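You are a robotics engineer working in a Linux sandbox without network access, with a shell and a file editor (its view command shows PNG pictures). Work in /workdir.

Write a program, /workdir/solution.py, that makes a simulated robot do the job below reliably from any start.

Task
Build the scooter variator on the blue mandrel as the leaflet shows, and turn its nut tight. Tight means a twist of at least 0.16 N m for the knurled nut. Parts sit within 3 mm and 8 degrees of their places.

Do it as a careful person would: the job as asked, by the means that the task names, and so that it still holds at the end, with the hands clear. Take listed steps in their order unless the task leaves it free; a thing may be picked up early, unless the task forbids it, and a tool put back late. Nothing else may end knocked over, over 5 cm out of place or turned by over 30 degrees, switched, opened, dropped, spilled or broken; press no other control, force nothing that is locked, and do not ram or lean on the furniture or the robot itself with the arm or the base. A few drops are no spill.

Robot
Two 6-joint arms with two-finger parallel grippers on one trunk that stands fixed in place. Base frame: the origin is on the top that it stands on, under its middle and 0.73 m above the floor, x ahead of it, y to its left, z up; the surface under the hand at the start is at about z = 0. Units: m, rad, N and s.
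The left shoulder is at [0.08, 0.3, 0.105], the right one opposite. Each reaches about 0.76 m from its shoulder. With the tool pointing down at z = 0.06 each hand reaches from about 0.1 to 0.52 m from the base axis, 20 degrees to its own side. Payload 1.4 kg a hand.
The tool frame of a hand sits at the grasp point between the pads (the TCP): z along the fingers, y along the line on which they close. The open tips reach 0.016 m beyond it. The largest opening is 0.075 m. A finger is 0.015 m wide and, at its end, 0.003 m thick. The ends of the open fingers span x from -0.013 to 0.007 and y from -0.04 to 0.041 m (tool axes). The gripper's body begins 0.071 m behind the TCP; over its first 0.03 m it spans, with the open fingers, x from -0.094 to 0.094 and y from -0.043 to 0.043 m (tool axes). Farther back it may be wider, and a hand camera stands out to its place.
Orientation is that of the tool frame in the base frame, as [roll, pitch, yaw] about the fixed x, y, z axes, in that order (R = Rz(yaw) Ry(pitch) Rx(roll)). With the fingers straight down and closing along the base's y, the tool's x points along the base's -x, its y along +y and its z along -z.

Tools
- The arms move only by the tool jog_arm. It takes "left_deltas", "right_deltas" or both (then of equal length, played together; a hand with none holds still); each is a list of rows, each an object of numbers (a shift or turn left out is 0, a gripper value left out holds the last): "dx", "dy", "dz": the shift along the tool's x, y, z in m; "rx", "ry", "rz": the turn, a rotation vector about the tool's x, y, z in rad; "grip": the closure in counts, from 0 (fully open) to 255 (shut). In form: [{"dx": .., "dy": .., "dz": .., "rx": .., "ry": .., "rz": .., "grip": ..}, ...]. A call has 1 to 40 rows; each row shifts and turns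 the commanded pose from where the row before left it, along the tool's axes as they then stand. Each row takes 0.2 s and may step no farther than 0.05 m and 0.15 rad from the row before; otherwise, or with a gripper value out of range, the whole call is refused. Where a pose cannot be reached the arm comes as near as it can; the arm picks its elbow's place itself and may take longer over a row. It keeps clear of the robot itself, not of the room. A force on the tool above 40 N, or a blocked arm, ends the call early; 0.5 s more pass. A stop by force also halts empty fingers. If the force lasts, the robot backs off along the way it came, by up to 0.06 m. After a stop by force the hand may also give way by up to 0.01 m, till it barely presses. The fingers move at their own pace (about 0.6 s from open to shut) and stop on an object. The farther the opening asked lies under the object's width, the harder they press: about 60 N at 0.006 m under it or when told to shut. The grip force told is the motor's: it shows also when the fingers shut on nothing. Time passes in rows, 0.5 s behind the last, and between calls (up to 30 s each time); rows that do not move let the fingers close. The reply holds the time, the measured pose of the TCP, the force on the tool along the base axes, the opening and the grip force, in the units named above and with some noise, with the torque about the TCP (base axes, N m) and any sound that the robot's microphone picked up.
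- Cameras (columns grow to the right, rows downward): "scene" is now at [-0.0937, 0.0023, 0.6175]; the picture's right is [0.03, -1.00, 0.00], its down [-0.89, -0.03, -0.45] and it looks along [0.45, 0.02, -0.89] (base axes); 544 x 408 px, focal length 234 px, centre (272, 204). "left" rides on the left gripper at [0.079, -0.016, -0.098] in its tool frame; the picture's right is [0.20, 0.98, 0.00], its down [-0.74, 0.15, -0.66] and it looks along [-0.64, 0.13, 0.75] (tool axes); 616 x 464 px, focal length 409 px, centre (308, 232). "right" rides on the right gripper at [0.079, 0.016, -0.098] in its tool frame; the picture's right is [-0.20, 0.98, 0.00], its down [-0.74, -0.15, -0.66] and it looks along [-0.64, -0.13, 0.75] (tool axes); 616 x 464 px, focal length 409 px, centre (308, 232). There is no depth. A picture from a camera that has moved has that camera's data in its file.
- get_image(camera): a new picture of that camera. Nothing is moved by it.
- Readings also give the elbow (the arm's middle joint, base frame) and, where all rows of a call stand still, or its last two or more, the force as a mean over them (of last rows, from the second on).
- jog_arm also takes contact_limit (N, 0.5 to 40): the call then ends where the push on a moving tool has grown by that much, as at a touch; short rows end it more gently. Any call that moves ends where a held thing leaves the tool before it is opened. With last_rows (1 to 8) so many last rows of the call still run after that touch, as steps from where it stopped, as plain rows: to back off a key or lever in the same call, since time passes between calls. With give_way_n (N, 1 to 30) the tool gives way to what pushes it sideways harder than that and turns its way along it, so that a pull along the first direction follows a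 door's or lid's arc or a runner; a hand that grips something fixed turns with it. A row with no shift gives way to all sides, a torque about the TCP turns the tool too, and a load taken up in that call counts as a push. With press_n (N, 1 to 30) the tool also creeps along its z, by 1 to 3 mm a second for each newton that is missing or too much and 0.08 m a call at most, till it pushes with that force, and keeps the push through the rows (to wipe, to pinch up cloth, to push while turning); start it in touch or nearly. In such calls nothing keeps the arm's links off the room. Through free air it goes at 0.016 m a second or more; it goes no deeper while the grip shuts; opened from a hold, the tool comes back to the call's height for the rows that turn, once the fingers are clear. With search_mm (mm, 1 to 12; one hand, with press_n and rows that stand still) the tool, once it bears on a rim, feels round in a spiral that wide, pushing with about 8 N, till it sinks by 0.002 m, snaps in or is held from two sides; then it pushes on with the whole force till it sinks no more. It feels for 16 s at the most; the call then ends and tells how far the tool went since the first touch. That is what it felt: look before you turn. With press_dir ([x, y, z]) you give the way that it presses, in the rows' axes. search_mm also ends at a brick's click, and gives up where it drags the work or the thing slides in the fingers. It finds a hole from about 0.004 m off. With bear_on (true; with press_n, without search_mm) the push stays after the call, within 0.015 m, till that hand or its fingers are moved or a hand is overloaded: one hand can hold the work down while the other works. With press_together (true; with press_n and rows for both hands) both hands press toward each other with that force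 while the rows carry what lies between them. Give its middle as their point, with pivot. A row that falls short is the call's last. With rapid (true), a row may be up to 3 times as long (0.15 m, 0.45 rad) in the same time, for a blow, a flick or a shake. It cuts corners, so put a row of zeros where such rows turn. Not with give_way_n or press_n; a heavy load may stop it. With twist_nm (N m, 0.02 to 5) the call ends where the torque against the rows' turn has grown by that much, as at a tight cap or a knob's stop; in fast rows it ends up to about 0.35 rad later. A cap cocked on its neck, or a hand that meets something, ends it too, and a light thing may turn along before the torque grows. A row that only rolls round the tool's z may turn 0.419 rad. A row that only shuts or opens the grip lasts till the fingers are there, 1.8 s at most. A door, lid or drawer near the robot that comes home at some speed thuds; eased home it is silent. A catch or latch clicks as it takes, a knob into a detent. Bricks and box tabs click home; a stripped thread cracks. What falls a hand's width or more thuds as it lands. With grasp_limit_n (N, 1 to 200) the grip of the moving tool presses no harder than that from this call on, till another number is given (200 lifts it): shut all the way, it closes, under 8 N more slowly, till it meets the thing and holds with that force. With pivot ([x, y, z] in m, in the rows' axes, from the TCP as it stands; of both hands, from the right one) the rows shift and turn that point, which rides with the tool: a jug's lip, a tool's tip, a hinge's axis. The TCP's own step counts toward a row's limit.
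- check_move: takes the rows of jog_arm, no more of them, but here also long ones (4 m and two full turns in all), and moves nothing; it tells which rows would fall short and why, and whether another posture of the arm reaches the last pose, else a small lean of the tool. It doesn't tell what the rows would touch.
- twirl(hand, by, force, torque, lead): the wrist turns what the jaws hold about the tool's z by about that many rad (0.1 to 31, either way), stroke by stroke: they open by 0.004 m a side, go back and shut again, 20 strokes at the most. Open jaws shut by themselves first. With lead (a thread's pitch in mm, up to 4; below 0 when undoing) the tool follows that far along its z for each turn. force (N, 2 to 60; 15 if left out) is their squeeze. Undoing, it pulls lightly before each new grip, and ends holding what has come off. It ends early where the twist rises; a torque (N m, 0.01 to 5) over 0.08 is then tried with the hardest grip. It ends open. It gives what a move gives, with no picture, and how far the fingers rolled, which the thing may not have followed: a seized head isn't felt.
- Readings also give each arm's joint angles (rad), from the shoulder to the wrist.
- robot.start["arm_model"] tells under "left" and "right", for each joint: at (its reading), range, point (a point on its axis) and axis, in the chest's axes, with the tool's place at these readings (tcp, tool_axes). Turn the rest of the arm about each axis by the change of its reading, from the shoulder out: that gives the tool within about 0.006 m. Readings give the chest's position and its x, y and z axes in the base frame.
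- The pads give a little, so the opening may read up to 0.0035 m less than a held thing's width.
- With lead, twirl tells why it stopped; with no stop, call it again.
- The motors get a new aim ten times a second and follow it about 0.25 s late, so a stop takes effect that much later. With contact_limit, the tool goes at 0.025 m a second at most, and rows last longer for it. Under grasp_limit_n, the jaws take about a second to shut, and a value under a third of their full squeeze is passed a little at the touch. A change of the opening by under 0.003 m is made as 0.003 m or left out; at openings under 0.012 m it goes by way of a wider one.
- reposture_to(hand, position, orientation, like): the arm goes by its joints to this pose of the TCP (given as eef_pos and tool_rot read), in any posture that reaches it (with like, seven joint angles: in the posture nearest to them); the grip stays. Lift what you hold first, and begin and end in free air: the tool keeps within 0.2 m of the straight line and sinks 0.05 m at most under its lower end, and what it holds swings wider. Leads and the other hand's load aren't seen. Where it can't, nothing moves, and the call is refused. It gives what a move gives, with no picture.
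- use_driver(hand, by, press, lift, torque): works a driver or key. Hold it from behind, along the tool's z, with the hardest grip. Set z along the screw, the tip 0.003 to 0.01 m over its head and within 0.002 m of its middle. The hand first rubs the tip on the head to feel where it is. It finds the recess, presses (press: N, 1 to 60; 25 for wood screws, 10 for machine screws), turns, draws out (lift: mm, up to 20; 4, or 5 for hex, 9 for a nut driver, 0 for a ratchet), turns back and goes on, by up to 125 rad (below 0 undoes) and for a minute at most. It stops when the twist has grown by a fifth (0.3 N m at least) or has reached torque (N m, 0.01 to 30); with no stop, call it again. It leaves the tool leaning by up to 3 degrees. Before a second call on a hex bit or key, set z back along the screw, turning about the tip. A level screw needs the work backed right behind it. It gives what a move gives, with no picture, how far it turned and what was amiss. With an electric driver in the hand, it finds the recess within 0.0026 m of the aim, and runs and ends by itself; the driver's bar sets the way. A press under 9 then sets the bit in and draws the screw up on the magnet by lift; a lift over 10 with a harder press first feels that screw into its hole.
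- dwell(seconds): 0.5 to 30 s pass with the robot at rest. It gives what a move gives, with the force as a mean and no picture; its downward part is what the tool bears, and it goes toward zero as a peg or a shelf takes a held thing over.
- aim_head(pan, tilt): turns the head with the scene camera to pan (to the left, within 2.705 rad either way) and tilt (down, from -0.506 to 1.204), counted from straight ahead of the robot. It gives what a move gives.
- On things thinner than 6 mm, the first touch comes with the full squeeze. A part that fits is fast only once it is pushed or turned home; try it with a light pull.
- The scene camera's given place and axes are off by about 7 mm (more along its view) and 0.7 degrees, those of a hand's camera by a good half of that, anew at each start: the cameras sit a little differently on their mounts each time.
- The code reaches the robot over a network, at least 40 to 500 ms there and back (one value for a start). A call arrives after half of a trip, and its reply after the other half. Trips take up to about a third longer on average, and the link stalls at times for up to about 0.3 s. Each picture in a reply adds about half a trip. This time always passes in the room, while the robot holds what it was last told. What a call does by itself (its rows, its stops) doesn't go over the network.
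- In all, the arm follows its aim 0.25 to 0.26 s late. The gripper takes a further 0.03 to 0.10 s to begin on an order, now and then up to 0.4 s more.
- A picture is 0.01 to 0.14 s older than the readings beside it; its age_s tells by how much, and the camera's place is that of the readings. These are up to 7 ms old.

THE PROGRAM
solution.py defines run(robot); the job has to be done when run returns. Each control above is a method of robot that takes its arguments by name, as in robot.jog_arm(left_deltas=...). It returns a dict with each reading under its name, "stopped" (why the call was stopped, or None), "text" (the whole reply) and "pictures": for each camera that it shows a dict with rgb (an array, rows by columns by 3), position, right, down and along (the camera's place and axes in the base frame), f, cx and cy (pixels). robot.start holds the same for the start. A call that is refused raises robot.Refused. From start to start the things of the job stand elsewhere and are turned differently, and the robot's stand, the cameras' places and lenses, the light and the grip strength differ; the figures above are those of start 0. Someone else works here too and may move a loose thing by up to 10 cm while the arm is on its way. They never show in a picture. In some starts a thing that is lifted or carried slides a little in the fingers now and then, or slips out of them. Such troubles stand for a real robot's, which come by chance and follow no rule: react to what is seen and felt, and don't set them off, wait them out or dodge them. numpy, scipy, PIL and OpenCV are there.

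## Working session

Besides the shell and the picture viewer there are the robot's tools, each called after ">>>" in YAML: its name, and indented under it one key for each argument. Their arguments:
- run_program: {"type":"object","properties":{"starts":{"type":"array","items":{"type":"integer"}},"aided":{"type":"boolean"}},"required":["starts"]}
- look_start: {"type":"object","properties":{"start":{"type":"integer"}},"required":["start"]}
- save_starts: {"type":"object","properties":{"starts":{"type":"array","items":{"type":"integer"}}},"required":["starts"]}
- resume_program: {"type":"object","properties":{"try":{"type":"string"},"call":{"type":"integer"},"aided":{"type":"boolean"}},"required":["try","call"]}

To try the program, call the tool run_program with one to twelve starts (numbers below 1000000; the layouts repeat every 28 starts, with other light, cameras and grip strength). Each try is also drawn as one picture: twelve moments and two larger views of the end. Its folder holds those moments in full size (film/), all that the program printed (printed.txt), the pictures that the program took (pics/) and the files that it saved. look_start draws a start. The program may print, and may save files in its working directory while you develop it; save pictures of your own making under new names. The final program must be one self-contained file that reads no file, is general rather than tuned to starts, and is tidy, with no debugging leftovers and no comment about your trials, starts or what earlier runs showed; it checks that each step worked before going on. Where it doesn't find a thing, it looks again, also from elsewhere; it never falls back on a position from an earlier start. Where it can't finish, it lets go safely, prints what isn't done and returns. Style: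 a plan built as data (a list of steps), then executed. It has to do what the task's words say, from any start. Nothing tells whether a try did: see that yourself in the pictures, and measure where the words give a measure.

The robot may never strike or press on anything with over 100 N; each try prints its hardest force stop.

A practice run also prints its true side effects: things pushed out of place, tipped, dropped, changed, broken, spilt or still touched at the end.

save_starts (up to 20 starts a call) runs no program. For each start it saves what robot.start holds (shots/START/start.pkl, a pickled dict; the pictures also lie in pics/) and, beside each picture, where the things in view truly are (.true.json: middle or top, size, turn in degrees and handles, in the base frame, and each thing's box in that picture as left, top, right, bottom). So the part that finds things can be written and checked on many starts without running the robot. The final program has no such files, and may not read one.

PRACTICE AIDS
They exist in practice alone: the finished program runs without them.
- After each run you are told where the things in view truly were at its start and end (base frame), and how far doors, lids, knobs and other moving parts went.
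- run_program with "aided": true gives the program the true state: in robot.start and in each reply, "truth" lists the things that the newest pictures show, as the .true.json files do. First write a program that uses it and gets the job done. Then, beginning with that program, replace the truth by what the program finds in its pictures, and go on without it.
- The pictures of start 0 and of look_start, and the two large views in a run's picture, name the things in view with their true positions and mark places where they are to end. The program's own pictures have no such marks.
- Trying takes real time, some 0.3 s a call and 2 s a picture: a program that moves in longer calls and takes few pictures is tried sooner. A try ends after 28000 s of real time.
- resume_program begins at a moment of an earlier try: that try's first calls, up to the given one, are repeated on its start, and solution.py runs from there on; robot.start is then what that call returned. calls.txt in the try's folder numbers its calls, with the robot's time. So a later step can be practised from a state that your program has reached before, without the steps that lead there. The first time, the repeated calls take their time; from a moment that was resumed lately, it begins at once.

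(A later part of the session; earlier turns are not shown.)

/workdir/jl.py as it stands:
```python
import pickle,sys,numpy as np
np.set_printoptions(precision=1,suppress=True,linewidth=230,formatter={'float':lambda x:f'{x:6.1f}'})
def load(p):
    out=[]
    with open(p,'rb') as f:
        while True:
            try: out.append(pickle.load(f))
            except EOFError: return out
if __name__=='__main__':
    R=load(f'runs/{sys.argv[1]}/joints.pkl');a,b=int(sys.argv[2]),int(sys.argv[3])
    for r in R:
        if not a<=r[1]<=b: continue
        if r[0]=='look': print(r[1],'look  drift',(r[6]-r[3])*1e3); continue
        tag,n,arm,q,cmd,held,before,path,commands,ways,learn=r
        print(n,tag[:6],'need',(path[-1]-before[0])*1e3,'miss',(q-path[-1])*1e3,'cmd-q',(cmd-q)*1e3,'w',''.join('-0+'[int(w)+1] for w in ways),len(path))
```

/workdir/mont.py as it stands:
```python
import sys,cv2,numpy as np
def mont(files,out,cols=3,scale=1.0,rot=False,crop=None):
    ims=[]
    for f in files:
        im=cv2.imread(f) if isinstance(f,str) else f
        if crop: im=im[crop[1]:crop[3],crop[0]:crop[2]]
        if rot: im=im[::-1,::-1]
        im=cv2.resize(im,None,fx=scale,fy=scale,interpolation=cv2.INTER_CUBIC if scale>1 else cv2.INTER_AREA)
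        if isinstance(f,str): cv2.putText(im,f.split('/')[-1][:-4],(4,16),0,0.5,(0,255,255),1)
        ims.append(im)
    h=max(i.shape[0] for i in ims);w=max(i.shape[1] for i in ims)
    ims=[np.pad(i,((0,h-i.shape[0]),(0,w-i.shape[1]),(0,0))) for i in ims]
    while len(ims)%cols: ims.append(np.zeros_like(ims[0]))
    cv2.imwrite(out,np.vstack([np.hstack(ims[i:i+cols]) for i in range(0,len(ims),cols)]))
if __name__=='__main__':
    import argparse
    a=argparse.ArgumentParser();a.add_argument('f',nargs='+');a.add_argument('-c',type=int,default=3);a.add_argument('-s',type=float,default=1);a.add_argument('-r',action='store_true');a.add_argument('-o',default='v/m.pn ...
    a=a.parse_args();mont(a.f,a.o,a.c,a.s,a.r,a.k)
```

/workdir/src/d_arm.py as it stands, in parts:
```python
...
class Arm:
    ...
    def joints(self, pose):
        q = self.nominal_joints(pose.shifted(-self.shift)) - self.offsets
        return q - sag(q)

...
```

View /workdir/v/m.png

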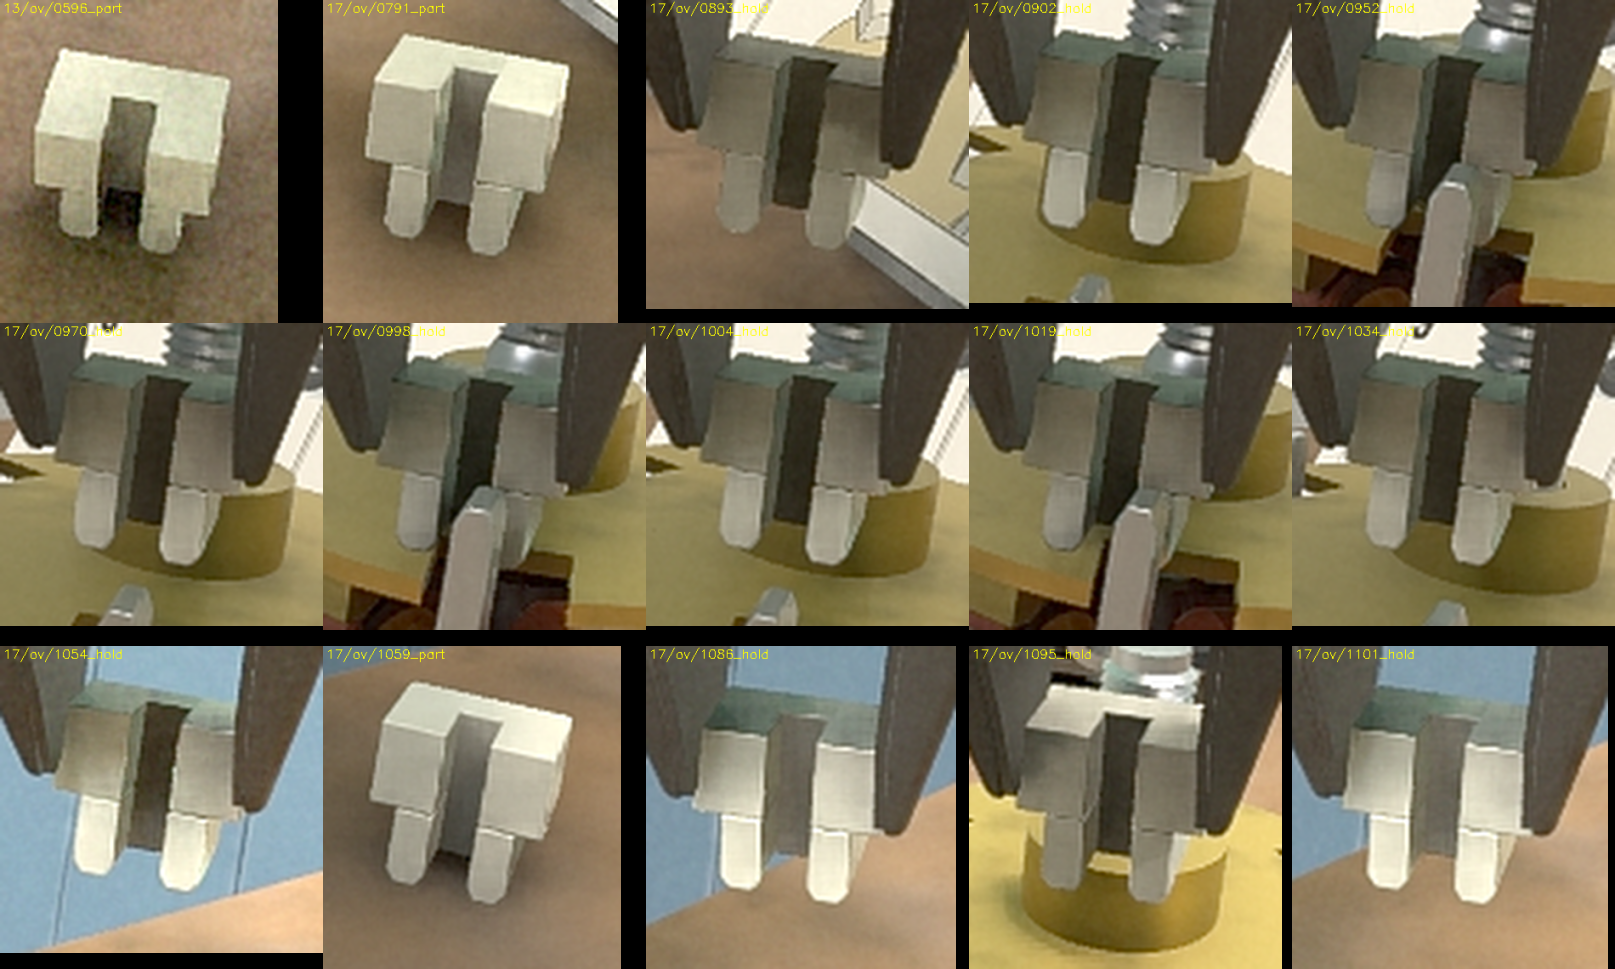

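```bash
cd /workdir && awk '/===== 11 /{p=1} p' runs/014_start2/notes.txt | grep -v truth | cut -c1-150 | sed -n 12,85p; grep -h -A12 '"white slide"' shots/13/pics/000_scene.true.json | head -40 | tr -d ' \n'
```

```text
[415 661] sink 26 [ 0.3 -1.1  1.7  1.5 -4.8 -5.7] [6.4, 1.5, 3.1]
[416 662] sink 16 [-0.1  0.6 -0.6 -4.1  8.1  5.5] [-0.8, 0.1, 3.1]
[417 664] sink 6 [ 0.  -0.2  0.9  3.5 -0.3 -2.6] [6.4, 2.3, 2.9]
[418 665] sink 0 [-0.7  0.7 -0.3 -3.5  4.7  5.2] [-0.7, -1.5, 3.9]
[421 668] stack  0.46 990 [-0.4 -0.4  0.7  0.3  0.3  0.2]
[421 668]   yaw sliding pulley 0.55 [-0.4]
[421 668]   yaw ramp plate 0.68 [0.1]
[421 668] seated ramp plate 0.68 334 [-0.1 -0.1 -0.  -0.2  0.1 -0.1]
[422 670] ===== 12 true up the ramp plate
[422 670] ramp askew 0.521827815830294
[422 670] ===== 13 put on slide 1 of 3
[422 670] plan slide 107 0.61 0.0 [-0.7  0.1  2.3  1.1  1.6 -0.2] [-0.4 -0.1  2.1  1.1  1.2  1.8]
[427 677] part slide 0.46 217 [-0.8  0.2  1.1  0.   0.2 -0.3]
[428 679] at grip [ 0.1  0.4  0.3  1.1 -5.2  3.6]
[428 679] at grip [ 0.1  0.4  0.3  1.1 -5.2  3.6]
[429 680] gap 17.9 18.5
[431 682] hold slide 0.51 144 [ -6.3  -0.3   4.5   1.2 -16.7   1.5]
[440 700] hold slide 0.48 127 [ 0.3 -0.2 -0.5  1.  -0.2 -0.1]
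[440 700] stack  0.67 500 [-0.5 -0.8  0.2 -0.   0.1 -1.2]
[440 700]   yaw sliding pulley 0.7 [-0.5]
[440 700]   yaw ramp plate 0.73 [0.6]
[440 700] aim [-1.9  1.4  4.9] 2.7
[447 710] hold slide 0.5 124 [ 0.5 -0.  -0.7  0.1  0.1 -0.4]
[447 710] stack  0.66 524 [-0.6 -0.3  0.1 -0.1  0.   1. ]
[447 710]   yaw sliding pulley 0.7 [0.]
[447 710]   yaw ramp plate 0.7 [-0.9]
[447 710] aim [0.2 0.7 6.7] 1.9
[454 720] hold slide 0.51 113 [ 0.2 -0.1 -0.1 -0.   0.3  0.2]
[454 720] stack  0.65 529 [-0.5 -0.3  0.2 -0.1  0.   1. ]
[454 720]   yaw sliding pulley 0.69 [0.1]
[454 720]   yaw ramp plate 0.69 [-1.2]
[454 720] aim [0.5 0.3 8. ] 2.1
[461 730] hold slide 0.47 137 [ 0.2 -0.  -0.3 -0.  -0.  -0.1]
[461 730] stack  0.66 533 [-0.2  0.1  0.2 -0.   0.1  1.4]
[461 730]   yaw sliding pulley 0.69 [0.]
[461 730]   yaw ramp plate 0.71 [-1.2]
[461 730] aim [0.1 0.4 6.4] 2.2
[468 740] hold slide 0.57 103 [ 0.3  0.1 -0.4 -0.9 -0.1 -0.1]
[468 740] stack  0.66 537 [-0.1 -0.1  0.1 -0.1  0.1 -0.3]
[468 740]   yaw sliding pulley 0.7 [-0.]
[468 740]   yaw ramp plate 0.71 [0.2]
[468 740] aim [-1.6  0.9  5.1] 2.4
[475 751] hold slide 0.48 108 [-0.1 -0.2  0.1  0.6 -0.1 -0.1]
[475 751] stack  0.63 504 [-0.3 -0.3  0.2 -0.1  0.1 -0.8]
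[475 751]   yaw sliding pulley 0.65 [0.1]
[475 751]   yaw ramp plate 0.68 [0.3]
[475 751] aim [-0.9 -1.2  6.6] 1.9
[476 752] sink 10 [0.6 0.8 0.5 0.3 0.2 3. ] [1.6, 2.7, 2.1]
[477 754] sink 0 [  2.2  -0.3   7.6 -35.9 -10.9   4.3] [-4.3, 4.7, 10.2]
[479 757] sink 0 [  2.8  -0.2   7.8  -7.3 -18.9   0. ] [0.8, 5.8, 7.7]
[481 760] sink 0 [  2.6   0.4   7.6  -9.2 -13.4  -0.4] [0.3, 6.0, 9.6]
[483 763] sink 0 [  3.6  -1.    8.7 -15.7 -24.4  -3.8] [2.2, 6.2, 7.2]
[485 766] sink 0 [  4.4  -1.1   7.9 -20.2 -30.   -5.6] [3.0, 4.8, 6.0]
[487 770] sink 0 [  2.   -2.9   7.9 -28.7 -11.7  -3.1] [1.7, 6.8, 7.0]
[489 773] sink 0 [  5.4  -0.5   7.8 -20.1 -30.2  -0.4] [3.2, 6.2, 6.9]
[490 773] hold slide 0.51 109 [ 0.  -0.1  0.2 -0.4  0.4  0.7]
[498 784] hold slide 0.49 135 [-0.  -0.1 -0.2  0.8 -0.3 -0.2]
[498 784] stack  0.66 518 [-0.1 -0.   0.3 -0.1  0.2  0.8]
[498 784]   yaw sliding pulley 0.72 [0.1]
[498 784]   yaw ramp plate 0.7 [-0.6]
[498 784] aim [-0.   0.6  6.6] 1.3
[505 794] hold slide 0.53 148 [-0.8 -0.7  1.2  0.3 -0.   0.1]
[505 794] stack  0.65 541 [ 0.  -0.   0.3 -0.1  0.3  1.3]
[505 794]   yaw sliding pulley 0.7 [0.2]
[505 794]   yaw ramp plate 0.72 [-1.1]
[505 794] aim [-0.9  0.2  8.7] 2.0
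[512 805] hold slide 0.52 125 [-0.1 -0.3  0.2 -0.1  0.   0.5]
[512 805] stack  0.64 515 [ 0.2  0.1  0.3 -0.1  0.2  2.4]
[512 805]   yaw sliding pulley 0.68 [-0.9]
[512 805]   yaw ramp plate 0.66 [0.9]
[512 805] aim [1.2 0.3 8. ] 2.7
[519 815] hold slide 0.52 148 [ 0.3  0.  -0.4  0.5 -0.1  0.6]
[519 815] stack  0.66 517 [-0.1 -0.1  0.2 -0.1  0.2  0.1]
[519 815]   yaw sliding pulley 0.69 [-0.9]
{"time_s":0.0,"things":[{"name":"bluemandrel","centre":[0.339,0.133,0.065],"size":[0.11,0.11,0.13],"yaw":-86.0,"tilt":0,"foot_top_z":[0.0,0.13],"box":[284,168,322,214]},{"name":"finnedfixedpulley","centre":[0.364,0.316,0.036],"size":[0.108,0.108,0.021],"yaw":-81.0,"tilt":0,"foot_top_z":[0.025,0.046],"box":[234,152,269,180]},{"name":"brassshim","centre":[0.186,0.183,0.017],"size":[0.024,0.024,0.004],"yaw":-115.0,"tilt":0,"foot_top_z":[0.015,0.019],"box":[260,226,269,235]},{"name":"steelboss","centre":[0.102,0.129,0.017],"size":[0.024,0.024,0.034],"yaw":68.0,"tilt":0,"foot_top_z":[0.0,0.034],"box":[264,259,274,273]},{"name":"slidingpulley","centre":[0.198,0.375,0.024],"size":[0.108,0.108,0.047],"yaw":-35.0,"tilt":0,"foot_top_z":[0.0,0.047],"box":[214,188,226,215]},{"name":"orangeroller","centre":[0.371,-0.009,0.01],"size":[0.02,0.015,0.02],"yaw":70.0,"tilt":0,"foot_top_z":[0.0,0.02],"box":[348,201,357,209]},{"name":"orangeroller","centre":[0.316,-0.098,0.01],"size":[0.02,0.015,0.02],"yaw":-140.0,"tilt":0,"foot_top_z":[0.0,0.02],"box":[375,229,384,237]},{"name":"orangeroller","centre":[0.155,0.012,0.01],"size":[0.02,0.015,0.02],"yaw":-145.0,"tilt":0,"foot_top_z":[0.0,0.02],"box":[317,264,325,273]},{"name":"orangeroller","centre":[0.497,-0.102,0.01],"size":[0.02,0.015,0.02],"yaw":25.0,"tilt":0,"foot_top_z":[0.0,0.02],"box":[390,182,398,189]},{"name":"orangeroller","centre":[0.19,0.127,0.01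],"size":[0.02,0.015,0.02],"yaw":-104.0,"tilt":0,"foot_top_z":[0.0,0.02],"box":[280,234,289,243]},{"name":"orangeroller","centre":[0.21,0.079,0.01],"size":[0.02,0.015,0.02],"yaw":-51.0,"tilt":0,"foot_top_z":[0.0,0.02],"box":[300,235,308,243]},{"name":"goldrampplate","centre":[0.463,0.113,0.009],"size":[0.083,0.082,0.018],"yaw":176.0,"tilt":0,"foot_top_z":[0.0,0.018],"box":[310,161,336,181]},{"name":"whiteslide","centre":[0.127,-0.092,0.009],"size":[0.012,0.019,0.017],"yaw":-1.0,"tilt":0,"foot_top_z":[0.0,0.017],"box":[355,293,365,302]},{"name":"whiteslide","centre":[0.362,-0.058,0.009],"size":[0.012,0.019,0.017],"yaw":180.0,"tilt":0,"foot_top_z":[0.0,0.017],"box":[365,210,374,218]},{"name":"whiteslide","centre":[0.405,-0.084,0.009],"size":[0.012,0.019,0.017],"yaw":-56.0,"tilt":0,"foot_top_z":[0.0,0.017],"box":[377,202,385,210]},{"name":"darkspacer","centre":[0.416,-0.039,0.005],"size":[0.026,0.026,0.01],"yaw":-54.0,"tilt":0,"foot_top_z":[0.0,0.01],"box":[361,194,371,203]}]}
```

```bash
cd /workdir && sed -i 's/ways,learn=r/ways,learn,carried=r/' jl.py && cd runs && python ../mont.py 014_start2/ov/{0427_part,0431_hold,0475_hold,0475_stack,0490_hold}.jpg 014_start22/ov/{0535_part,0540_hold,0547_hold,0547_stack,0562_hold}.jpg 014_start17/ov/{0887_part,0893_hold,0937_hold,0937_stack,0952_hold}.jpg -c 5 -s 0.85 -o ../v/m.png; cd ..; python jl.py 014_start2 440 447;  awk '/===== 13 /{p=1} p' runs/014_start22/notes.txt | grep -v 'truth\|yaw' | cut -c1-150 | sed -n 2,42p;
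```

```text
441 settle need [ -12.1   11.9  -24.4   37.3  -11.5  -69.0] miss [   0.8   27.6   -6.9    5.8   -0.1   10.7] cmd-q [   9.5  -29.2   30.3  -20.9   18.6    3.6] w +++-++ 3
442 settle need [   0.0  -27.6    6.9   -5.8    0.0    0.0] miss [   0.9   30.6   -2.2    0.0   -0.2   -0.4] cmd-q [   8.5  -32.1   28.4  -17.4   18.8    4.0] w 0++-00 3
443 settle need [  -1.7  -30.6    2.2   -0.0    0.2  -10.2] miss [   0.0   31.4   -6.2    7.5   -0.5  -11.9] cmd-q [   9.9  -33.0   33.2  -25.0   19.1   21.9] w +++-++ 3
444 settle need [   0.0  -31.4    6.2   -7.5    0.0    0.0] miss [   3.4   31.5  -10.1    8.6    3.7    6.3] cmd-q [   6.5  -33.1   39.6  -29.0   15.4   15.5] w 0++-00 3
445 settle need [  -3.4  -31.5   10.1   -8.6   -3.2    5.5] miss [   0.2   28.7    2.9   -3.6    0.0   -1.7] cmd-q [   9.7  -30.3   29.5  -20.3   18.8   16.4] w +++-++ 3
446 settle need [   0.0  -28.7   -2.9    3.6    0.0    0.0] miss [   0.9   31.5    1.0   -3.6    0.0   -1.5] cmd-q [   8.8  -33.1   30.2  -18.8   18.7   17.8] w 0++-00 3
[528 786] plan slide 92 0.48 0.0015 [1.4 0.7 1.2 1.  1.8 0.9] [ 0.7  0.2  1.6  1.   1.5 -0. ]
[535 795] part slide 0.44 283 [-2.5 -0.3  3.4 -0.3 -0.2 -0.4]
[536 797] at grip [ 1.8  1.  -2.   4.9 -1.2  4.2]
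[537 799] at grip [ 1.2 -0.1  1.1 -1.7  4.4  3. ]
[538 800] gap 17.8 18.5
[540 802] hold slide 0.37 204 [ 0.7 -0.1 -0.6 -0.1 -1.1 -0.7]
[547 813] hold slide 0.33 204 [ 0.5 -0.2 -0.7 -0.1  0.1 -0.1]
[547 813] stack  0.4 1277 [ 0.1  0.1 -0.7 -0.1  0.8  0.3]
[547 813] aim [ 0.3 -0.1 -0.4] 0.4
[548 815] sink 10 [-0.4 -0.2  0.7 -2.3 -0.4 -0.5] [0.2, 1.6, 4.0]
[549 816] sink 3 [ 0.3 -0.5  6.2 -1.  -3.1 -0.5] [4.3, -2.0, 11.3]
[551 819] sink 3 [ 0.9 -0.8  6.3 -2.5 -4.4 -0.5] [2.4, -0.6, 11.0]
[553 822] sink 3 [ 0.1 -1.8  6.1 -3.6 -3.2 -4.2] [3.4, -1.9, 11.2]
[555 825] sink 3 [ 0.7 -0.8  6.2 -1.9 -5.   1.8] [4.4, -1.7, 10.7]
[557 828] sink 3 [ 0.7 -1.4  6.  -4.4 -5.3  1.2] [0.0, -3.2, 9.5]
[559 831] sink 3 [  1.5  -0.4   6.7 -14.5 -14.9   0.1] [7.8, -3.6, 5.4]
[561 834] sink 3 [  0.2  -0.9   6.7 -14.8 -11.8   2.2] [5.2, -6.6, 4.8]
[562 834] hold slide 0.34 207 [ 0.6  0.   0.1 -0.6  3.3  0.6]
[570 845] hold slide 0.37 209 [ 1.  -0.4 -0.9  1.4  1.8 -0.5]
[570 845] stack  0.44 1281 [ 0.5 -0.3 -0.5  0.1  0.7 -0.2]
[570 845] aim [2.  0.7 0.9] 4.8
[572 848] hold slide 0.36 223 [ 1.  -0.2 -1.4  0.3  0.3  0.1]
[572 848] stack  0.45 1209 [ 0.4 -0.3 -0.4 -0.   0.6 -0.4]
[572 848] aim [ 1.4  0.2 -0.4] 0.6
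[575 852] hold slide 0.35 225 [ 0.5 -0.1 -0.5 -0.2  0.7 -0. ]
[575 852] stack  0.45 1186 [ 0.4 -0.2 -0.3 -0.   0.7  0. ]
[575 852] aim [ 1.   0.4 -1.2] 0.8
[581 860] hold slide 0.34 224 [ 0.2 -0.1 -0.4 -0.   0.  -0.1]
[581 860] stack  0.45 1178 [ 0.3 -0.2 -0.4  0.   0.8 -0.1]
[581 860] aim [ 0.1  0.3 -0.5] 0.3
[582 863] sink 10 [-0.4 -0.1  1.5  0.5  0.5 -0.2] [1.0, 0.6, 3.7]
[583 864] sink 5 [1.2 1.1 4.8 0.5 0.5 3.8] [2.5, -2.6, 11.2]
[585 867] sink 5 [ 0.6 -0.   5.  -3.8 -3.7  0.8] [2.7, -0.4, 8.3]
[587 870] sink 5 [-0.1 -1.1  4.9 -1.7 -4.4 -4.3] [-0.3, -0.3, 7.8]
[589 872] sink 5 [ 1.  -0.3  5.1 -2.4 -0.8  1.4] [1.9, 0.4, 7.9]
[591 875] sink 5 [-0.4 -1.9  5.  -7.3  1.4 -4.1] [2.2, -2.4, 9.1]
[593 878] sink 5 [ 1.3  0.   4.8 -5.3 -5.   0.8] [0.5, 1.7, 8.3]
[595 881] sink 5 [-0.4 -2.5  4.8 -6.7 -0.6 -3.3] [-0.4, 1.1, 6.9]
[596 881] hold slide 0.36 211 [-0.2  0.   0.4 -0.2  0.1  0.5]
[599 884] hold slide 0.34 239 [ 0.3 -0.1 -0.5  0.   0.1 -0.2]
[599 884] stack  0.43 1192 [ 0.1 -0.3 -0.4  0.2  0.8 -0.1]
```

View /workdir/v/m.png

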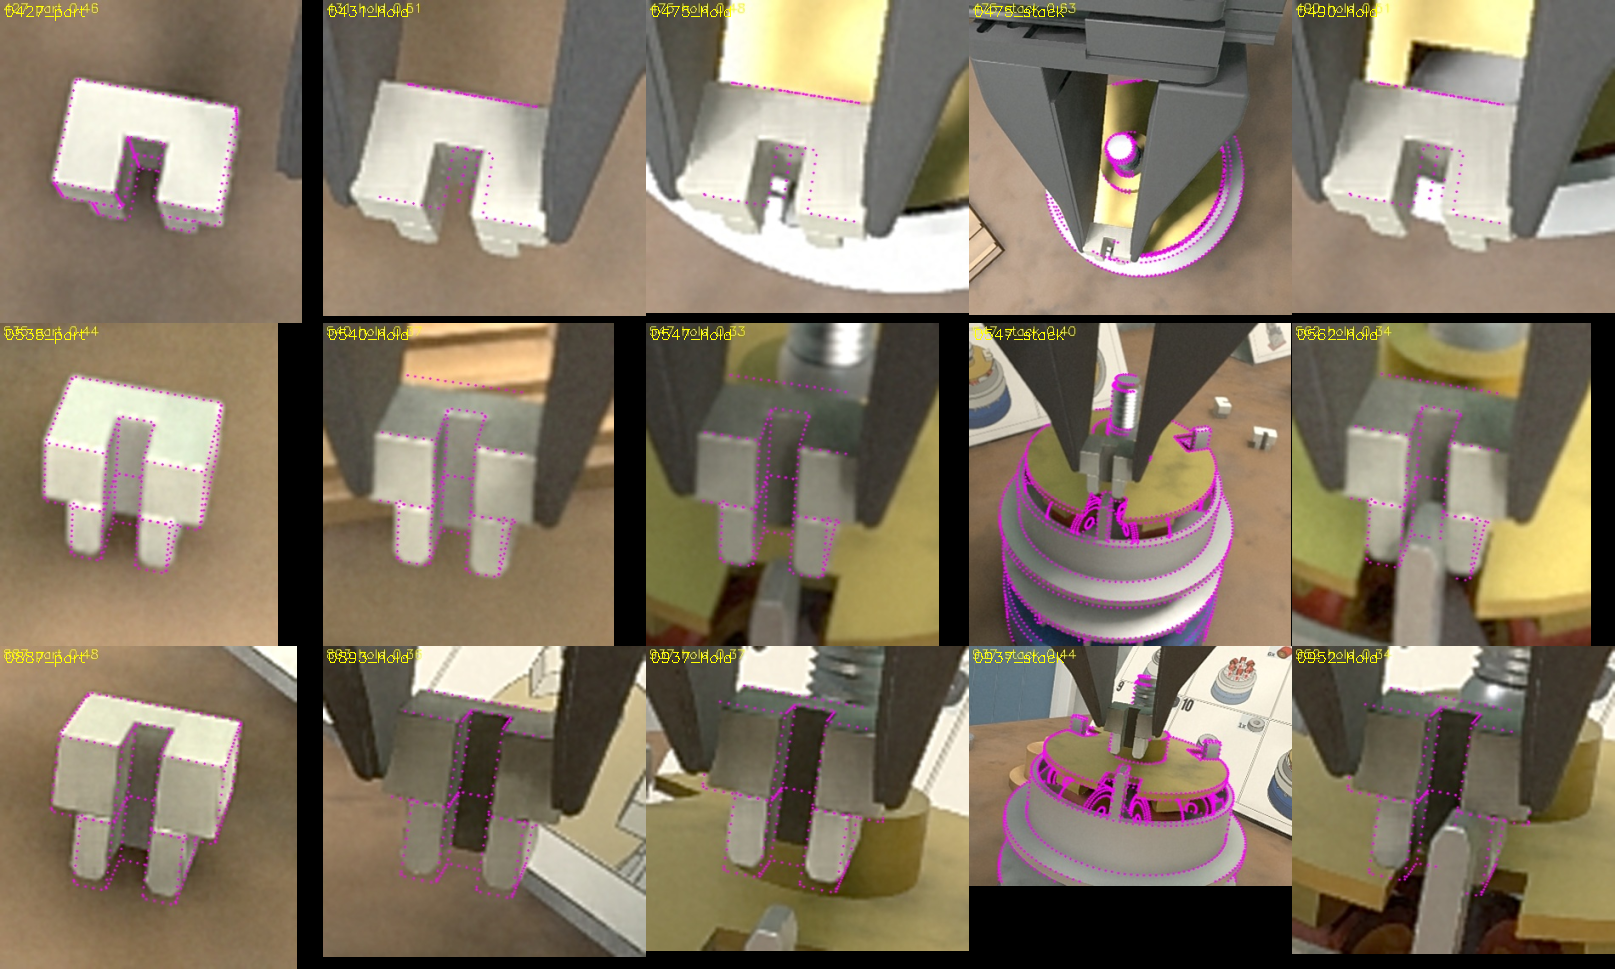

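```bash
cd /workdir && cat > s2.py <<'E'
from jl import *
R=load('runs/014_start2/joints.pkl')
for r in R:
    tag,n,arm,q,cmd,held,before,path,commands,ways,learn,carried=r
    if n in(433,434,435,441,442,443):
        print(n,tag,'q',q*1e3,'lag',before[2][:,1]*1e3)
        for p,c in list(zip(path,commands))[-3:]: print('   path',(p-before[0])*1e3,'cmd',(c-before[0])*1e3)
        print('   end ',(q-before[0])*1e3)
import glob
rows=[]
for f in glob.glob('runs/014*/joints.pkl'):
    for r in load(f):
        tag,n,arm,q,cmd,held,before,path,commands,ways,learn,carried=r
        if tag in('settle',) or (tag=='go_straight' and learn) or tag=='travel':
            rows.append((q,cmd-carried-q,ways,q-path[-1],tag=='settle'))
Q,L,W,M,S=map(np.array,zip(*rows))
for j in range(6):
    for w in(-1,1):
        m=W[:,j]==w
        print('J',j+1,w,m.sum(),'lag',np.percentile(L[m,j]*1e3,[2,16,50,84,98]),'miss',np.percentile(M[m,j]*1e3,[2,16,50,84,98]),'settle miss',np.percentile(M[m&S,j]*1e3,[2,16,50,84,98]))
for lo in np.arange(-.6,1.2,.15):
    m=(Q[:,1]>lo)&(Q[:,1]<lo+.15)
    print(round(lo,2),*[(int((m&(W[:,1]==w)).sum()),np.percentile(L[m&(W[:,1]==w),1]*1e3,[10,50,90])) for w in(-1,1) if (m&(W[:,1]==w)).any()])
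E
python s2.py; sed -n 441,443p runs/014_start2/texts.txt
```

```text
433 travel q [-565.4  -66.5 2041.7 1163.5  892.0 1684.5] lag [ -28.8   16.1]
   path [  81.8 -304.6  -82.4 -133.1 -718.9 1909.7] cmd [  95.2 -289.0 -101.3 -150.4 -738.6 1927.5]
   path [  81.8 -171.3 -115.7 -133.1 -718.9 1909.7] cmd [  95.2 -155.7 -134.6 -150.0 -738.6 1927.4]
   path [  81.8 -137.9 -124.1 -133.1 -718.9 1909.7] cmd [  95.2 -122.4 -142.9 -149.9 -738.6 1927.4]
   end  [  85.4  -92.6 -136.4 -132.7 -730.1 1906.5]
434 settle q [-566.9  -60.0 2114.7 1079.1  901.4 1689.5] lag [ -28.8   16.1]
   path [ -13.1  -42.4   59.3  -55.9    1.2   -6.1] cmd [ -17.4  -71.7   74.3  -72.7   16.7  -15.8]
   path [ -13.1  -42.4   59.3  -55.9    1.2   -6.1] cmd [ -17.4  -71.7   74.3  -72.7   16.7  -15.8]
   path [  -3.1  -32.4   79.4  -80.7   11.2    3.9] cmd [  10.3  -16.9   94.4  -97.4   26.7   21.6]
   end  [  -1.5    6.5   73.0  -84.5    9.4    5.0]
435 settle q [-569.2  -61.1 2117.0 1088.0  900.1 1686.9] lag [ -31.2   11.3]
   path [ -11.6  -48.9  -13.7   28.5   -8.2  -11.2] cmd [ -16.2  -80.7  -31.2   48.8  -27.5  -21.1]
   path [ -11.6  -48.9  -13.7   28.5   -8.2  -11.2] cmd [ -16.2  -80.7  -31.2   48.8  -27.5  -21.1]
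   path [  -1.6  -38.9    6.4    3.8    1.8   -1.2] cmd [  11.1  -28.2   24.1  -11.4   18.1   16.0]
   end  [  -2.3   -1.1    2.4    8.9   -1.3   -2.6]
441 settle q [-573.6  -33.3 2088.8 1124.3  889.9 1639.7] lag [ -43.2   -1.0]
   path [ -22.1    1.9  -44.1   62.0  -21.5  -79.0] cmd [ -28.0    0.3  -58.8   82.4  -39.7  -90.4]
   path [ -22.1    1.9  -44.1   62.0  -21.5  -79.0] cmd [ -28.0    0.3  -58.8   82.4  -39.7  -90.4]
   path [ -12.1   11.9  -24.4   37.3  -11.5  -69.0] cmd [  -1.9   10.3   -1.0   22.3    7.1  -54.8]
   end  [ -11.4   39.6  -31.3   43.2  -11.6  -58.4]
442 settle q [-572.6  -30.4 2093.5 1118.5  889.7 1639.3] lag [ -44.0   -1.0]
   path [   0.0  -37.6  -12.9   18.8    0.0    0.0] cmd [   9.5  -82.2  -26.2   38.1   18.6    3.6]
   path [   0.0  -37.6  -12.9   18.8    0.0    0.0] cmd [   9.5  -82.2  -26.2   38.1   18.6    3.6]
   path [   0.0  -27.6    6.9   -5.8    0.0    0.0] cmd [   9.5  -29.2   33.0  -23.2   18.6    3.6]
   end  [   0.9    2.9    4.7   -5.8   -0.2   -0.4]
443 settle q [-574.3  -29.5 2089.5 1126.0  889.5 1617.2] lag [ -44.0   -1.0]
   path [ -11.7  -40.6  -17.5   24.6   -9.8  -20.2] cmd [ -17.7  -85.1  -30.4   43.9  -28.0  -33.7]
   path [ -11.7  -40.6  -17.5   24.6   -9.8  -20.2] cmd [ -17.7  -85.1  -30.4   43.9  -28.0  -33.7]
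   path [  -1.7  -30.6    2.2   -0.0    0.2  -10.2] cmd [   8.2  -32.1   29.2  -17.4   18.8   -0.2]
   end  [  -1.6    0.9   -4.0    7.5   -0.3  -22.1]
441 701.9 jog_arm  
442 703.5 jog_arm  
443 705.1 jog_arm  Traceback (most recent call last):
  File "/workdir/s2.py", line 20, in <module>
    print('J',j+1,w,m.sum(),'lag',np.percentile(L[m,j]*1e3,[2,16,50,84,98]),'miss',np.percentile(M[m,j]*1e3,[2,16,50,84,98]),'settle miss',np.percentile(M[m&S,j]*1e3,[2,16,50,84,98]))
                                                                                                                                           ~~~~~~~~~~~~~^^^^^^^^^^^^^^^^^^^^^^^^^^^^^^
    return _quantile_unchecked(
        a, q, axis, out, overwrite_input, method, keepdims, weights)
    return _ureduce(a,
                    func=_quantile_ureduce_func,
    ...<5 lines>...
                    overwrite_input=overwrite_input,
                    method=method)
    r = func(a, **kwargs)
    result = _quantile(arr,
                       quantiles=q,
    ...<2 lines>...
                       out=out,
                       weights=wgt)
    slices_having_nans = np.isnan(arr[-1, ...])
                                  ~~~^^^^^^^^^
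IndexError: index -1 is out of bounds for axis 0 with size 0
```

```bash
cd /workdir && sed -i "s/,'settle miss',np.percentile(M\[m&S,j\]\*1e3,\[2,16,50,84,98\]))/)/; s/if n in(433.*/if 0:/" s2.py && python s2.py; python jl.py 014_start2 422 440 | cut -c1-200; sed -n 424,433p runs/014_start2/texts.txt
```

```text
J 1 -1 586 lag [ -35.8  -13.9   -8.4   -3.3    2.5] miss [ -10.5   -4.3    0.4    5.2   22.1]
J 1 1 1482 lag [ -19.7    1.3    6.5   10.8   31.7] miss [ -20.3   -3.6    0.0    3.5   14.0]
J 2 -1 813 lag [ -66.1  -31.3  -21.0  -10.7    1.1] miss [ -26.4  -14.2   -4.1    5.3   23.6]
J 2 1 1769 lag [ -33.1    5.8   17.3   24.7   33.0] miss [ -15.7   -5.8    0.6    9.5   32.8]
J 3 -1 730 lag [ -36.0  -26.8  -19.6   -9.1    5.8] miss [ -23.3  -10.2   -2.0    5.1   15.1]
J 3 1 1864 lag [   0.3   10.3   18.4   30.3   83.5] miss [ -50.5   -7.4   -0.7    5.7   16.5]
J 4 -1 1909 lag [ -88.7  -34.1  -25.0  -17.1   -7.9] miss [ -13.9   -5.2    0.4    6.1   47.7]
J 4 1 686 lag [  -6.4   12.5   19.3   25.1   31.2] miss [ -13.4   -5.1    0.4    7.1   25.1]
J 5 -1 621 lag [ -32.8  -20.0  -16.3  -11.8   12.3] miss [ -27.3   -3.3    0.9    4.7   18.4]
J 5 1 1462 lag [ -14.8   12.4   16.9   21.7   45.0] miss [ -18.8   -4.2   -0.4    3.9   21.6]
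J 6 -1 568 lag [ -33.5  -19.6  -14.8   -9.6    7.6] miss [ -18.8   -2.4    2.5    7.3   17.0]
J 6 1 1527 lag [ -12.4    4.1   12.3   18.4   51.2] miss [ -24.9   -4.6    0.1    5.0   22.0]
-0.6 (46, array([ -14.9,  -10.1,   -6.0])) (17, array([   3.0,   10.6,   24.9]))
-0.45 (99, array([ -20.3,  -15.0,   -8.5])) (50, array([   7.6,   13.0,   29.5]))
-0.3 (129, array([ -24.4,  -14.9,   -8.0])) (157, array([   6.0,   13.0,   19.5]))
-0.15 (81, array([ -65.5,  -22.5,  -12.7])) (254, array([ -33.3,    3.1,   17.2]))
0.0 (104, array([ -31.0,  -22.6,  -16.9])) (310, array([   0.5,   16.0,   23.2]))
0.15 (128, array([ -33.6,  -24.3,  -11.8])) (270, array([  13.5,   20.5,   26.7]))
0.3 (84, array([ -36.3,  -28.0,  -20.1])) (228, array([  12.0,   21.4,   26.8]))
0.45 (66, array([ -37.1,  -28.3,  -12.5])) (199, array([   9.1,   22.0,   27.7]))
0.6 (14, array([ -39.4,  -33.7,  -25.2])) (165, array([  13.7,   21.1,   29.0]))
0.75 (11, array([ -33.7,  -28.2,  -16.9])) (103, array([ -27.2,   12.8,   34.9]))
0.9 (15, array([ -53.8,  -48.3,  -36.3])) (7, array([  16.9,   34.7,   38.8]))
1.05
422 go_str need [   0.0   11.8 -132.6  120.8    0.0    0.0] miss [   0.5    5.7   -0.1   -1.1    4.0    1.5] cmd-q [   8.6   14.3  -20.5   20.8   14.0   16.1] w 0+-+00 3
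425 travel need [-445.3  155.8  423.7   56.0  262.0  356.8] miss [  -2.5    9.1   -8.6    6.3    5.3    1.8] cmd-q [  -1.9   10.9  -12.0   13.5   14.7   16.3] w -+-+++ 14
426 settle need [   2.5   -9.1    8.6   -6.3   -5.3   -1.8] miss [  -0.4    9.8   -0.3   -1.3    3.8    1.1] cmd-q [  13.6   10.2   14.7  -15.6   16.1   17.1] w +++-++ 3
428 go_str need [   2.0   44.8   68.7 -118.8    0.1   -4.0] miss [   3.9    4.2   -0.1    0.8    2.0    1.1] cmd-q [   9.5   11.9   14.6  -17.2   14.1  -10.7] w +++-0- 4
430 go_str need [   0.0  -65.9  -85.6  151.4    0.0   -0.0] miss [   1.8   -0.3   -7.7    0.9   -0.2    1.0] cmd-q [   6.5  -28.9  -13.0   21.8   13.9  -11.2] w 0--+00 6
433 travel need [  81.8 -137.9 -124.1 -133.1 -718.9 1909.7] miss [   3.6   45.3  -12.4    0.4  -11.2   -3.3] cmd-q [   9.8  -29.8   -6.5  -17.1   -8.5   20.9] w ++---+ 25
434 settle need [  -3.1  -32.4   79.4  -80.7   11.2    3.9] miss [   1.6   38.9   -6.4   -3.8   -1.8    1.2] cmd-q [  11.8  -23.4   21.5  -12.9   17.4   16.5] w +++-++ 3
435 settle need [  -1.6  -38.9    6.4    3.8    1.8   -1.2] miss [  -0.6   37.8   -4.1    5.1   -3.1   -1.4] cmd-q [  13.4  -27.1   21.7  -20.3   19.4   18.7] w +++-++ 3
436 settle need [   0.0  -37.8    4.1   -5.1    0.0    0.0] miss [   3.6   33.7   -5.3   -2.1    1.4    5.1] cmd-q [   9.8  -27.8   24.5  -15.2   17.9   13.5] w 0++-00 3
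437 settle need [  -3.0  -33.7    5.3    2.1    1.7   -3.7] miss [   0.6   26.6   -5.4    3.5   -1.0   -1.0] cmd-q [  12.4  -25.4   26.8  -19.9   18.6   18.8] w +++-++ 3
438 settle need [   0.0  -26.6    5.4   -3.5    0.0    0.0] miss [   2.2   25.4    1.4   -4.6   -0.2    6.4] cmd-q [  10.1  -27.0   22.1  -13.2   18.7   12.4] w 0++-00 3
439 settle need [  -2.9  -25.4   -1.4    4.6    1.2   -5.4] miss [   6.4   26.1   -1.0   -1.7   -1.7    9.8] cmd-q [   6.4  -27.7   24.0  -14.3   19.7    8.4] w +++-++ 3
424 671.3 check_move every row is in reach 
425 675.7 jog_arm  
426 677.3 jog_arm  
427 677.3 get_image taken 
428 679.2 jog_arm  
429 680.1 jog_arm  
430 682.3 jog_arm  
431 682.3 get_image taken 
432 682.3 check_move every row is in reach 
433 690.2 jog_arm  
```

```bash
cd /workdir && cat > s2.py <<'E'
from jl import *
import glob
U=np.array([[-8, -26, -23, -23, -15, -12], [6, 17, 15, 21, 16, 13]]) * 1e-3
for f in sorted(glob.glob('runs/014*/joints.pkl')):
    last=-99
    for r in load(f):
        tag,n,arm,q,cmd,held,before,path,commands,ways,learn,carried=r
        if tag in('settle',) or (tag=='go_straight' and learn) or tag=='travel':
            L=cmd-carried-q
            ex=np.maximum(L-U[1],0)+np.minimum(L-U[0],0)
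            odd=np.where(ways>0,L-U[1],np.where(ways<0,L-U[0],0))
            if abs(odd).max()>.032:
                if n-last>12: print(f[9:16],n,tag[:4],arm[0],held,'q',q*1e3,'odd',odd*1e3)
                last=n
E
python s2.py | sed 's/\.[0-9] / /g' | cut -c1-170
```

```text
start0/ 18 trav l False q [1029 -106 1530 1216 2013 -167.3] odd [  -6  -34   34  -31   -6   -7.2]
start0/ 71 trav r False q [ 929 -183 1603 1137 2004 -173.6] odd [   0   43  -39   47    3   -0.9]
start0/ 104 trav r False q [ 405  296 1219 1415 2132 -1486.3] odd [   1    1   36    0  -13    7.3]
start0/ 135 sett l False q [ -46  204 2148  637 1055 1701.2] odd [   0   32   17  -12    0  -11.6]
start0/ 165 trav l False q [ -55  236 2158  608 1057 1697.1] odd [   1   -3   -6   38    2   -0.2]
start17 75 trav r False q [1124 -174 1563 1183 2005 -176.0] odd [   2   34    1    1    2    1.5]
start17 407 sett l False q [ 744  782 1047  781 1008 -821.4] odd [   0   -2   36  -12    0    0.0]
start17 436 sett l False q [ 791  958  724 1057 1151 -827.8] odd [   0  -21   38  -16    0    0.0]
start17 494 sett l False q [ 749  826 1080  716  995 -828.9] odd [  -2   -5   35  -20    0   -3.3]
start17 792 sett l False q [ 551  617 1302 1048 2230 1361.6] odd [   2    0   34  -27    0   -3.4]
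start17 833 trav l False q [ 599  429 1205 1387 1993 -1956.2] odd [  -0   -5   33  -17    0   -7.7]
start17 875 trav l False q [ 588  424 1201 1385 1994 -1960.8] odd [  -5   -4   33  -17   -2   -6.1]
start17 904 sett l slide q [ 912   21 1832 1103 2284 1376.5] odd [  -4  -13   33  -25   -5  -14.3]
start17 963 sett l slide q [ 911   18 1839 1108 2290 1372.1] odd [   0   -5   24  -33    0    0.0]
start17 1052 trav l slide q [-595 -696 2664  358 1485  -80.9] odd [ -17   35    9  -31  -13  -11.2]
start2/ 116 trav l fixed pulley q [ 664 -185 2200 1281 2330 -1410.2] odd [ -12    0    6  -32  -40    2.0]
start2/ 433 trav l slide q [-565  -66 2041 1163  892 1684.5] odd [   3  -46   17    6    9    8.0]
start2/ 492 sett l slide q [-572  -66 2134 1070  896 1682.6] odd [   1  -44    9   10    4   -1.2]
start2/ 550 sett l slide q [-572  -67 2125 1091  896 1713.4] odd [   3  -46   12    6    7   -1.2]
start2/ 608 sett l slide q [-572   -1 2068 1161  895 1603.1] odd [  -1  -47   15    4    5   -6.4]
start27 18 trav l False q [ 921 -173 1591 1161 2004 -170.1] odd [   3   33  -27   23    2   -4.5]
start27 414 trav l roller q [ 655  228 1768  460 1029 -347.8] odd [ -21    9    9  -67   54  -40.2]
start27 702 trav l False q [-847 -238 1414 1287 1594   61.6] odd [  -8    0   14    3  -35   -3.0]
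start27 859 trav l False q [ 754  272 1436  842 1688  277.5] odd [  16  -49   87  -78   23  -10.0]
start27 909 trav l False q [ 830  338 1333  981 1958  628.1] odd [  15  -50   81  -94   26  -17.5]
start27 945 trav l False q [ 772  239 1477  797 1721  274.9] odd [  12  -44   77  -75   20  -19.1]
start27 988 trav l False q [ 876  500 1053 1262 2133 1020.6] odd [  15  -63  123  -86   30   -7.5]
start5/ 18 trav l False q [ 856 -179 1594 1154 2006 -172.5] odd [   3   39  -29   30    1   -2.1]
start5/ 45 trav l False q [1169   12 1551 1303 1199 1897.3] odd [   6    5    4   -7    1  102.2]
start5/ 66 trav l False q [1766 -1044 2231 1453 1755 -1920.8] odd [  10   19   -1    1   48   15.9]
start5/ 208 trav l False q [ 224  279 1289 1201 1301 1964.2] odd [   3   -3    6    0    6   43.3]
start5/ 253 trav r False q [ 784  540  924 1503 2055 -2005.5] odd [  -2    7   -1  -36    3   -7.2]
start5/ 282 trav l False q [ 991 -553 1978 1471 1210 1812.4] odd [   4   13    5   -4    1  189.9]
start5/ 436 trav l False q [1472 -408 1998 1430 2183 -1703.7] odd [   2    9    5   41    4   22.5]
start5/ 449 trav l False q [ 518  375 1224 1172 1112 1929.8] odd [   0   -2    7   -6   32   20.2]
start5/ 517 trav l False q [ 223  278 1290 1198 1300 1963.9] odd [   0   -2   10   -1    2   44.7]
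start5/ 562 trav r False q [ 779  537  921 1507 2051 -2008.4] odd [   0   15   -7  -34    4   -4.7]
start5/ 591 trav l False q [ 994 -555 1982 1477 1204 1812.8] odd [  -0   14    5  -13    1  190.6]
start5/ 648 trav l False q [ 826 -106 1548 1220 1963 -329.3] odd [  -1   33  -24   26    2   -0.2]
start5/ 733 trav l False q [ 542  237 1354 1306 2166 -1590.3] odd [  -2    0   32   -7    3   -5.1]
start5/ 767 trav l False q [ -38 -906 2101 1475 1300 1853.3] odd [ -33   16    3    4  -16  -55.3]
start5/ 811 trav l False q [-719  -92 1683 1360 1139 1861.8] odd [   0    3   -2    3   32    9.3]
start5/ 879 trav l False q [ 341  385 1145 1235 1304 1959.3] odd [  -2    3    1    0    2   54.8]
start5/ 894 trav l False q [1006 -558 1980 1463 1212 1812.6] odd [  -9   17    4    1   -2  193.2]
start5/ 1051 trav l False q [1481 -400 1991 1439 2189 -1691.1] odd [  -5    2    9   34   -0    9.6]
start5/ 1076 trav l False q [ -34 -911 2104 1472 1302 1856.3] odd [ -31   20   -0    6  -15  -54.4]
start5/ 1132 trav l False q [ 230  274 1289 1204 1309 1963.6] odd [  -4    1    8   -5   -4   44.0]
start5/ 1177 trav r False q [ 780  536  925 1511 2051 -2006.9] odd [  -0   12   -4  -41    6   -7.3]
start5/ 1203 trav l False q [1007 -551 1981 1461 1212 1815.7] odd [ -10   10    3    3   -2  189.1]
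start5/ 1263 trav l False q [ 831 -106 1548 1250 1968 -326.7] odd [  -5   33  -28   -2   -0   -3.5]
start5/ 1373 trav l fixed pulley q [1216  381 1549 1531 2301 -1325.7] odd [  -6    5   38  -42  -22   -9.7]
start5/ 1521 trav l sliding pulley q [ 641  160 1415 1340 1534 -142.8] odd [ -11    7   -0  -48   -1   -3.7]
start5/ 1604 trav l False q [1069  305 1445 1403 1095 1392.3] odd [  -4  -28   32    2   -0   -6.4]
start5/ 1770 trav l False q [1588 -147 1828 1333 1842 -1764.3] odd [  -9   -5   10   -7  -11  -32.1]
start5/ 1788 trav l False q [1584 -140 1826 1332 1841 -1765.7] odd [ -11   -7    8   -5   -9  -32.4]
start5/ 1805 trav l False q [1587 -142 1824 1333 1838 -1763.6] odd [ -14   -7   10   -5   -7  -34.9]
start5/ 1822 trav l False q [1586 -142 1825 1331 1838 -1766.8] odd [ -13   -8   10   -2   -7  -32.3]
start5/ 1839 trav l False q [1581 -150 1831 1329 1837 -1765.4] odd [  -9   -3    6   -1   -6  -32.5]
start9/ 45 trav l False q [-887 -961 2066 1470 1379 2056.1] odd [ -23   21   -5    7  -16  -44.8]
```

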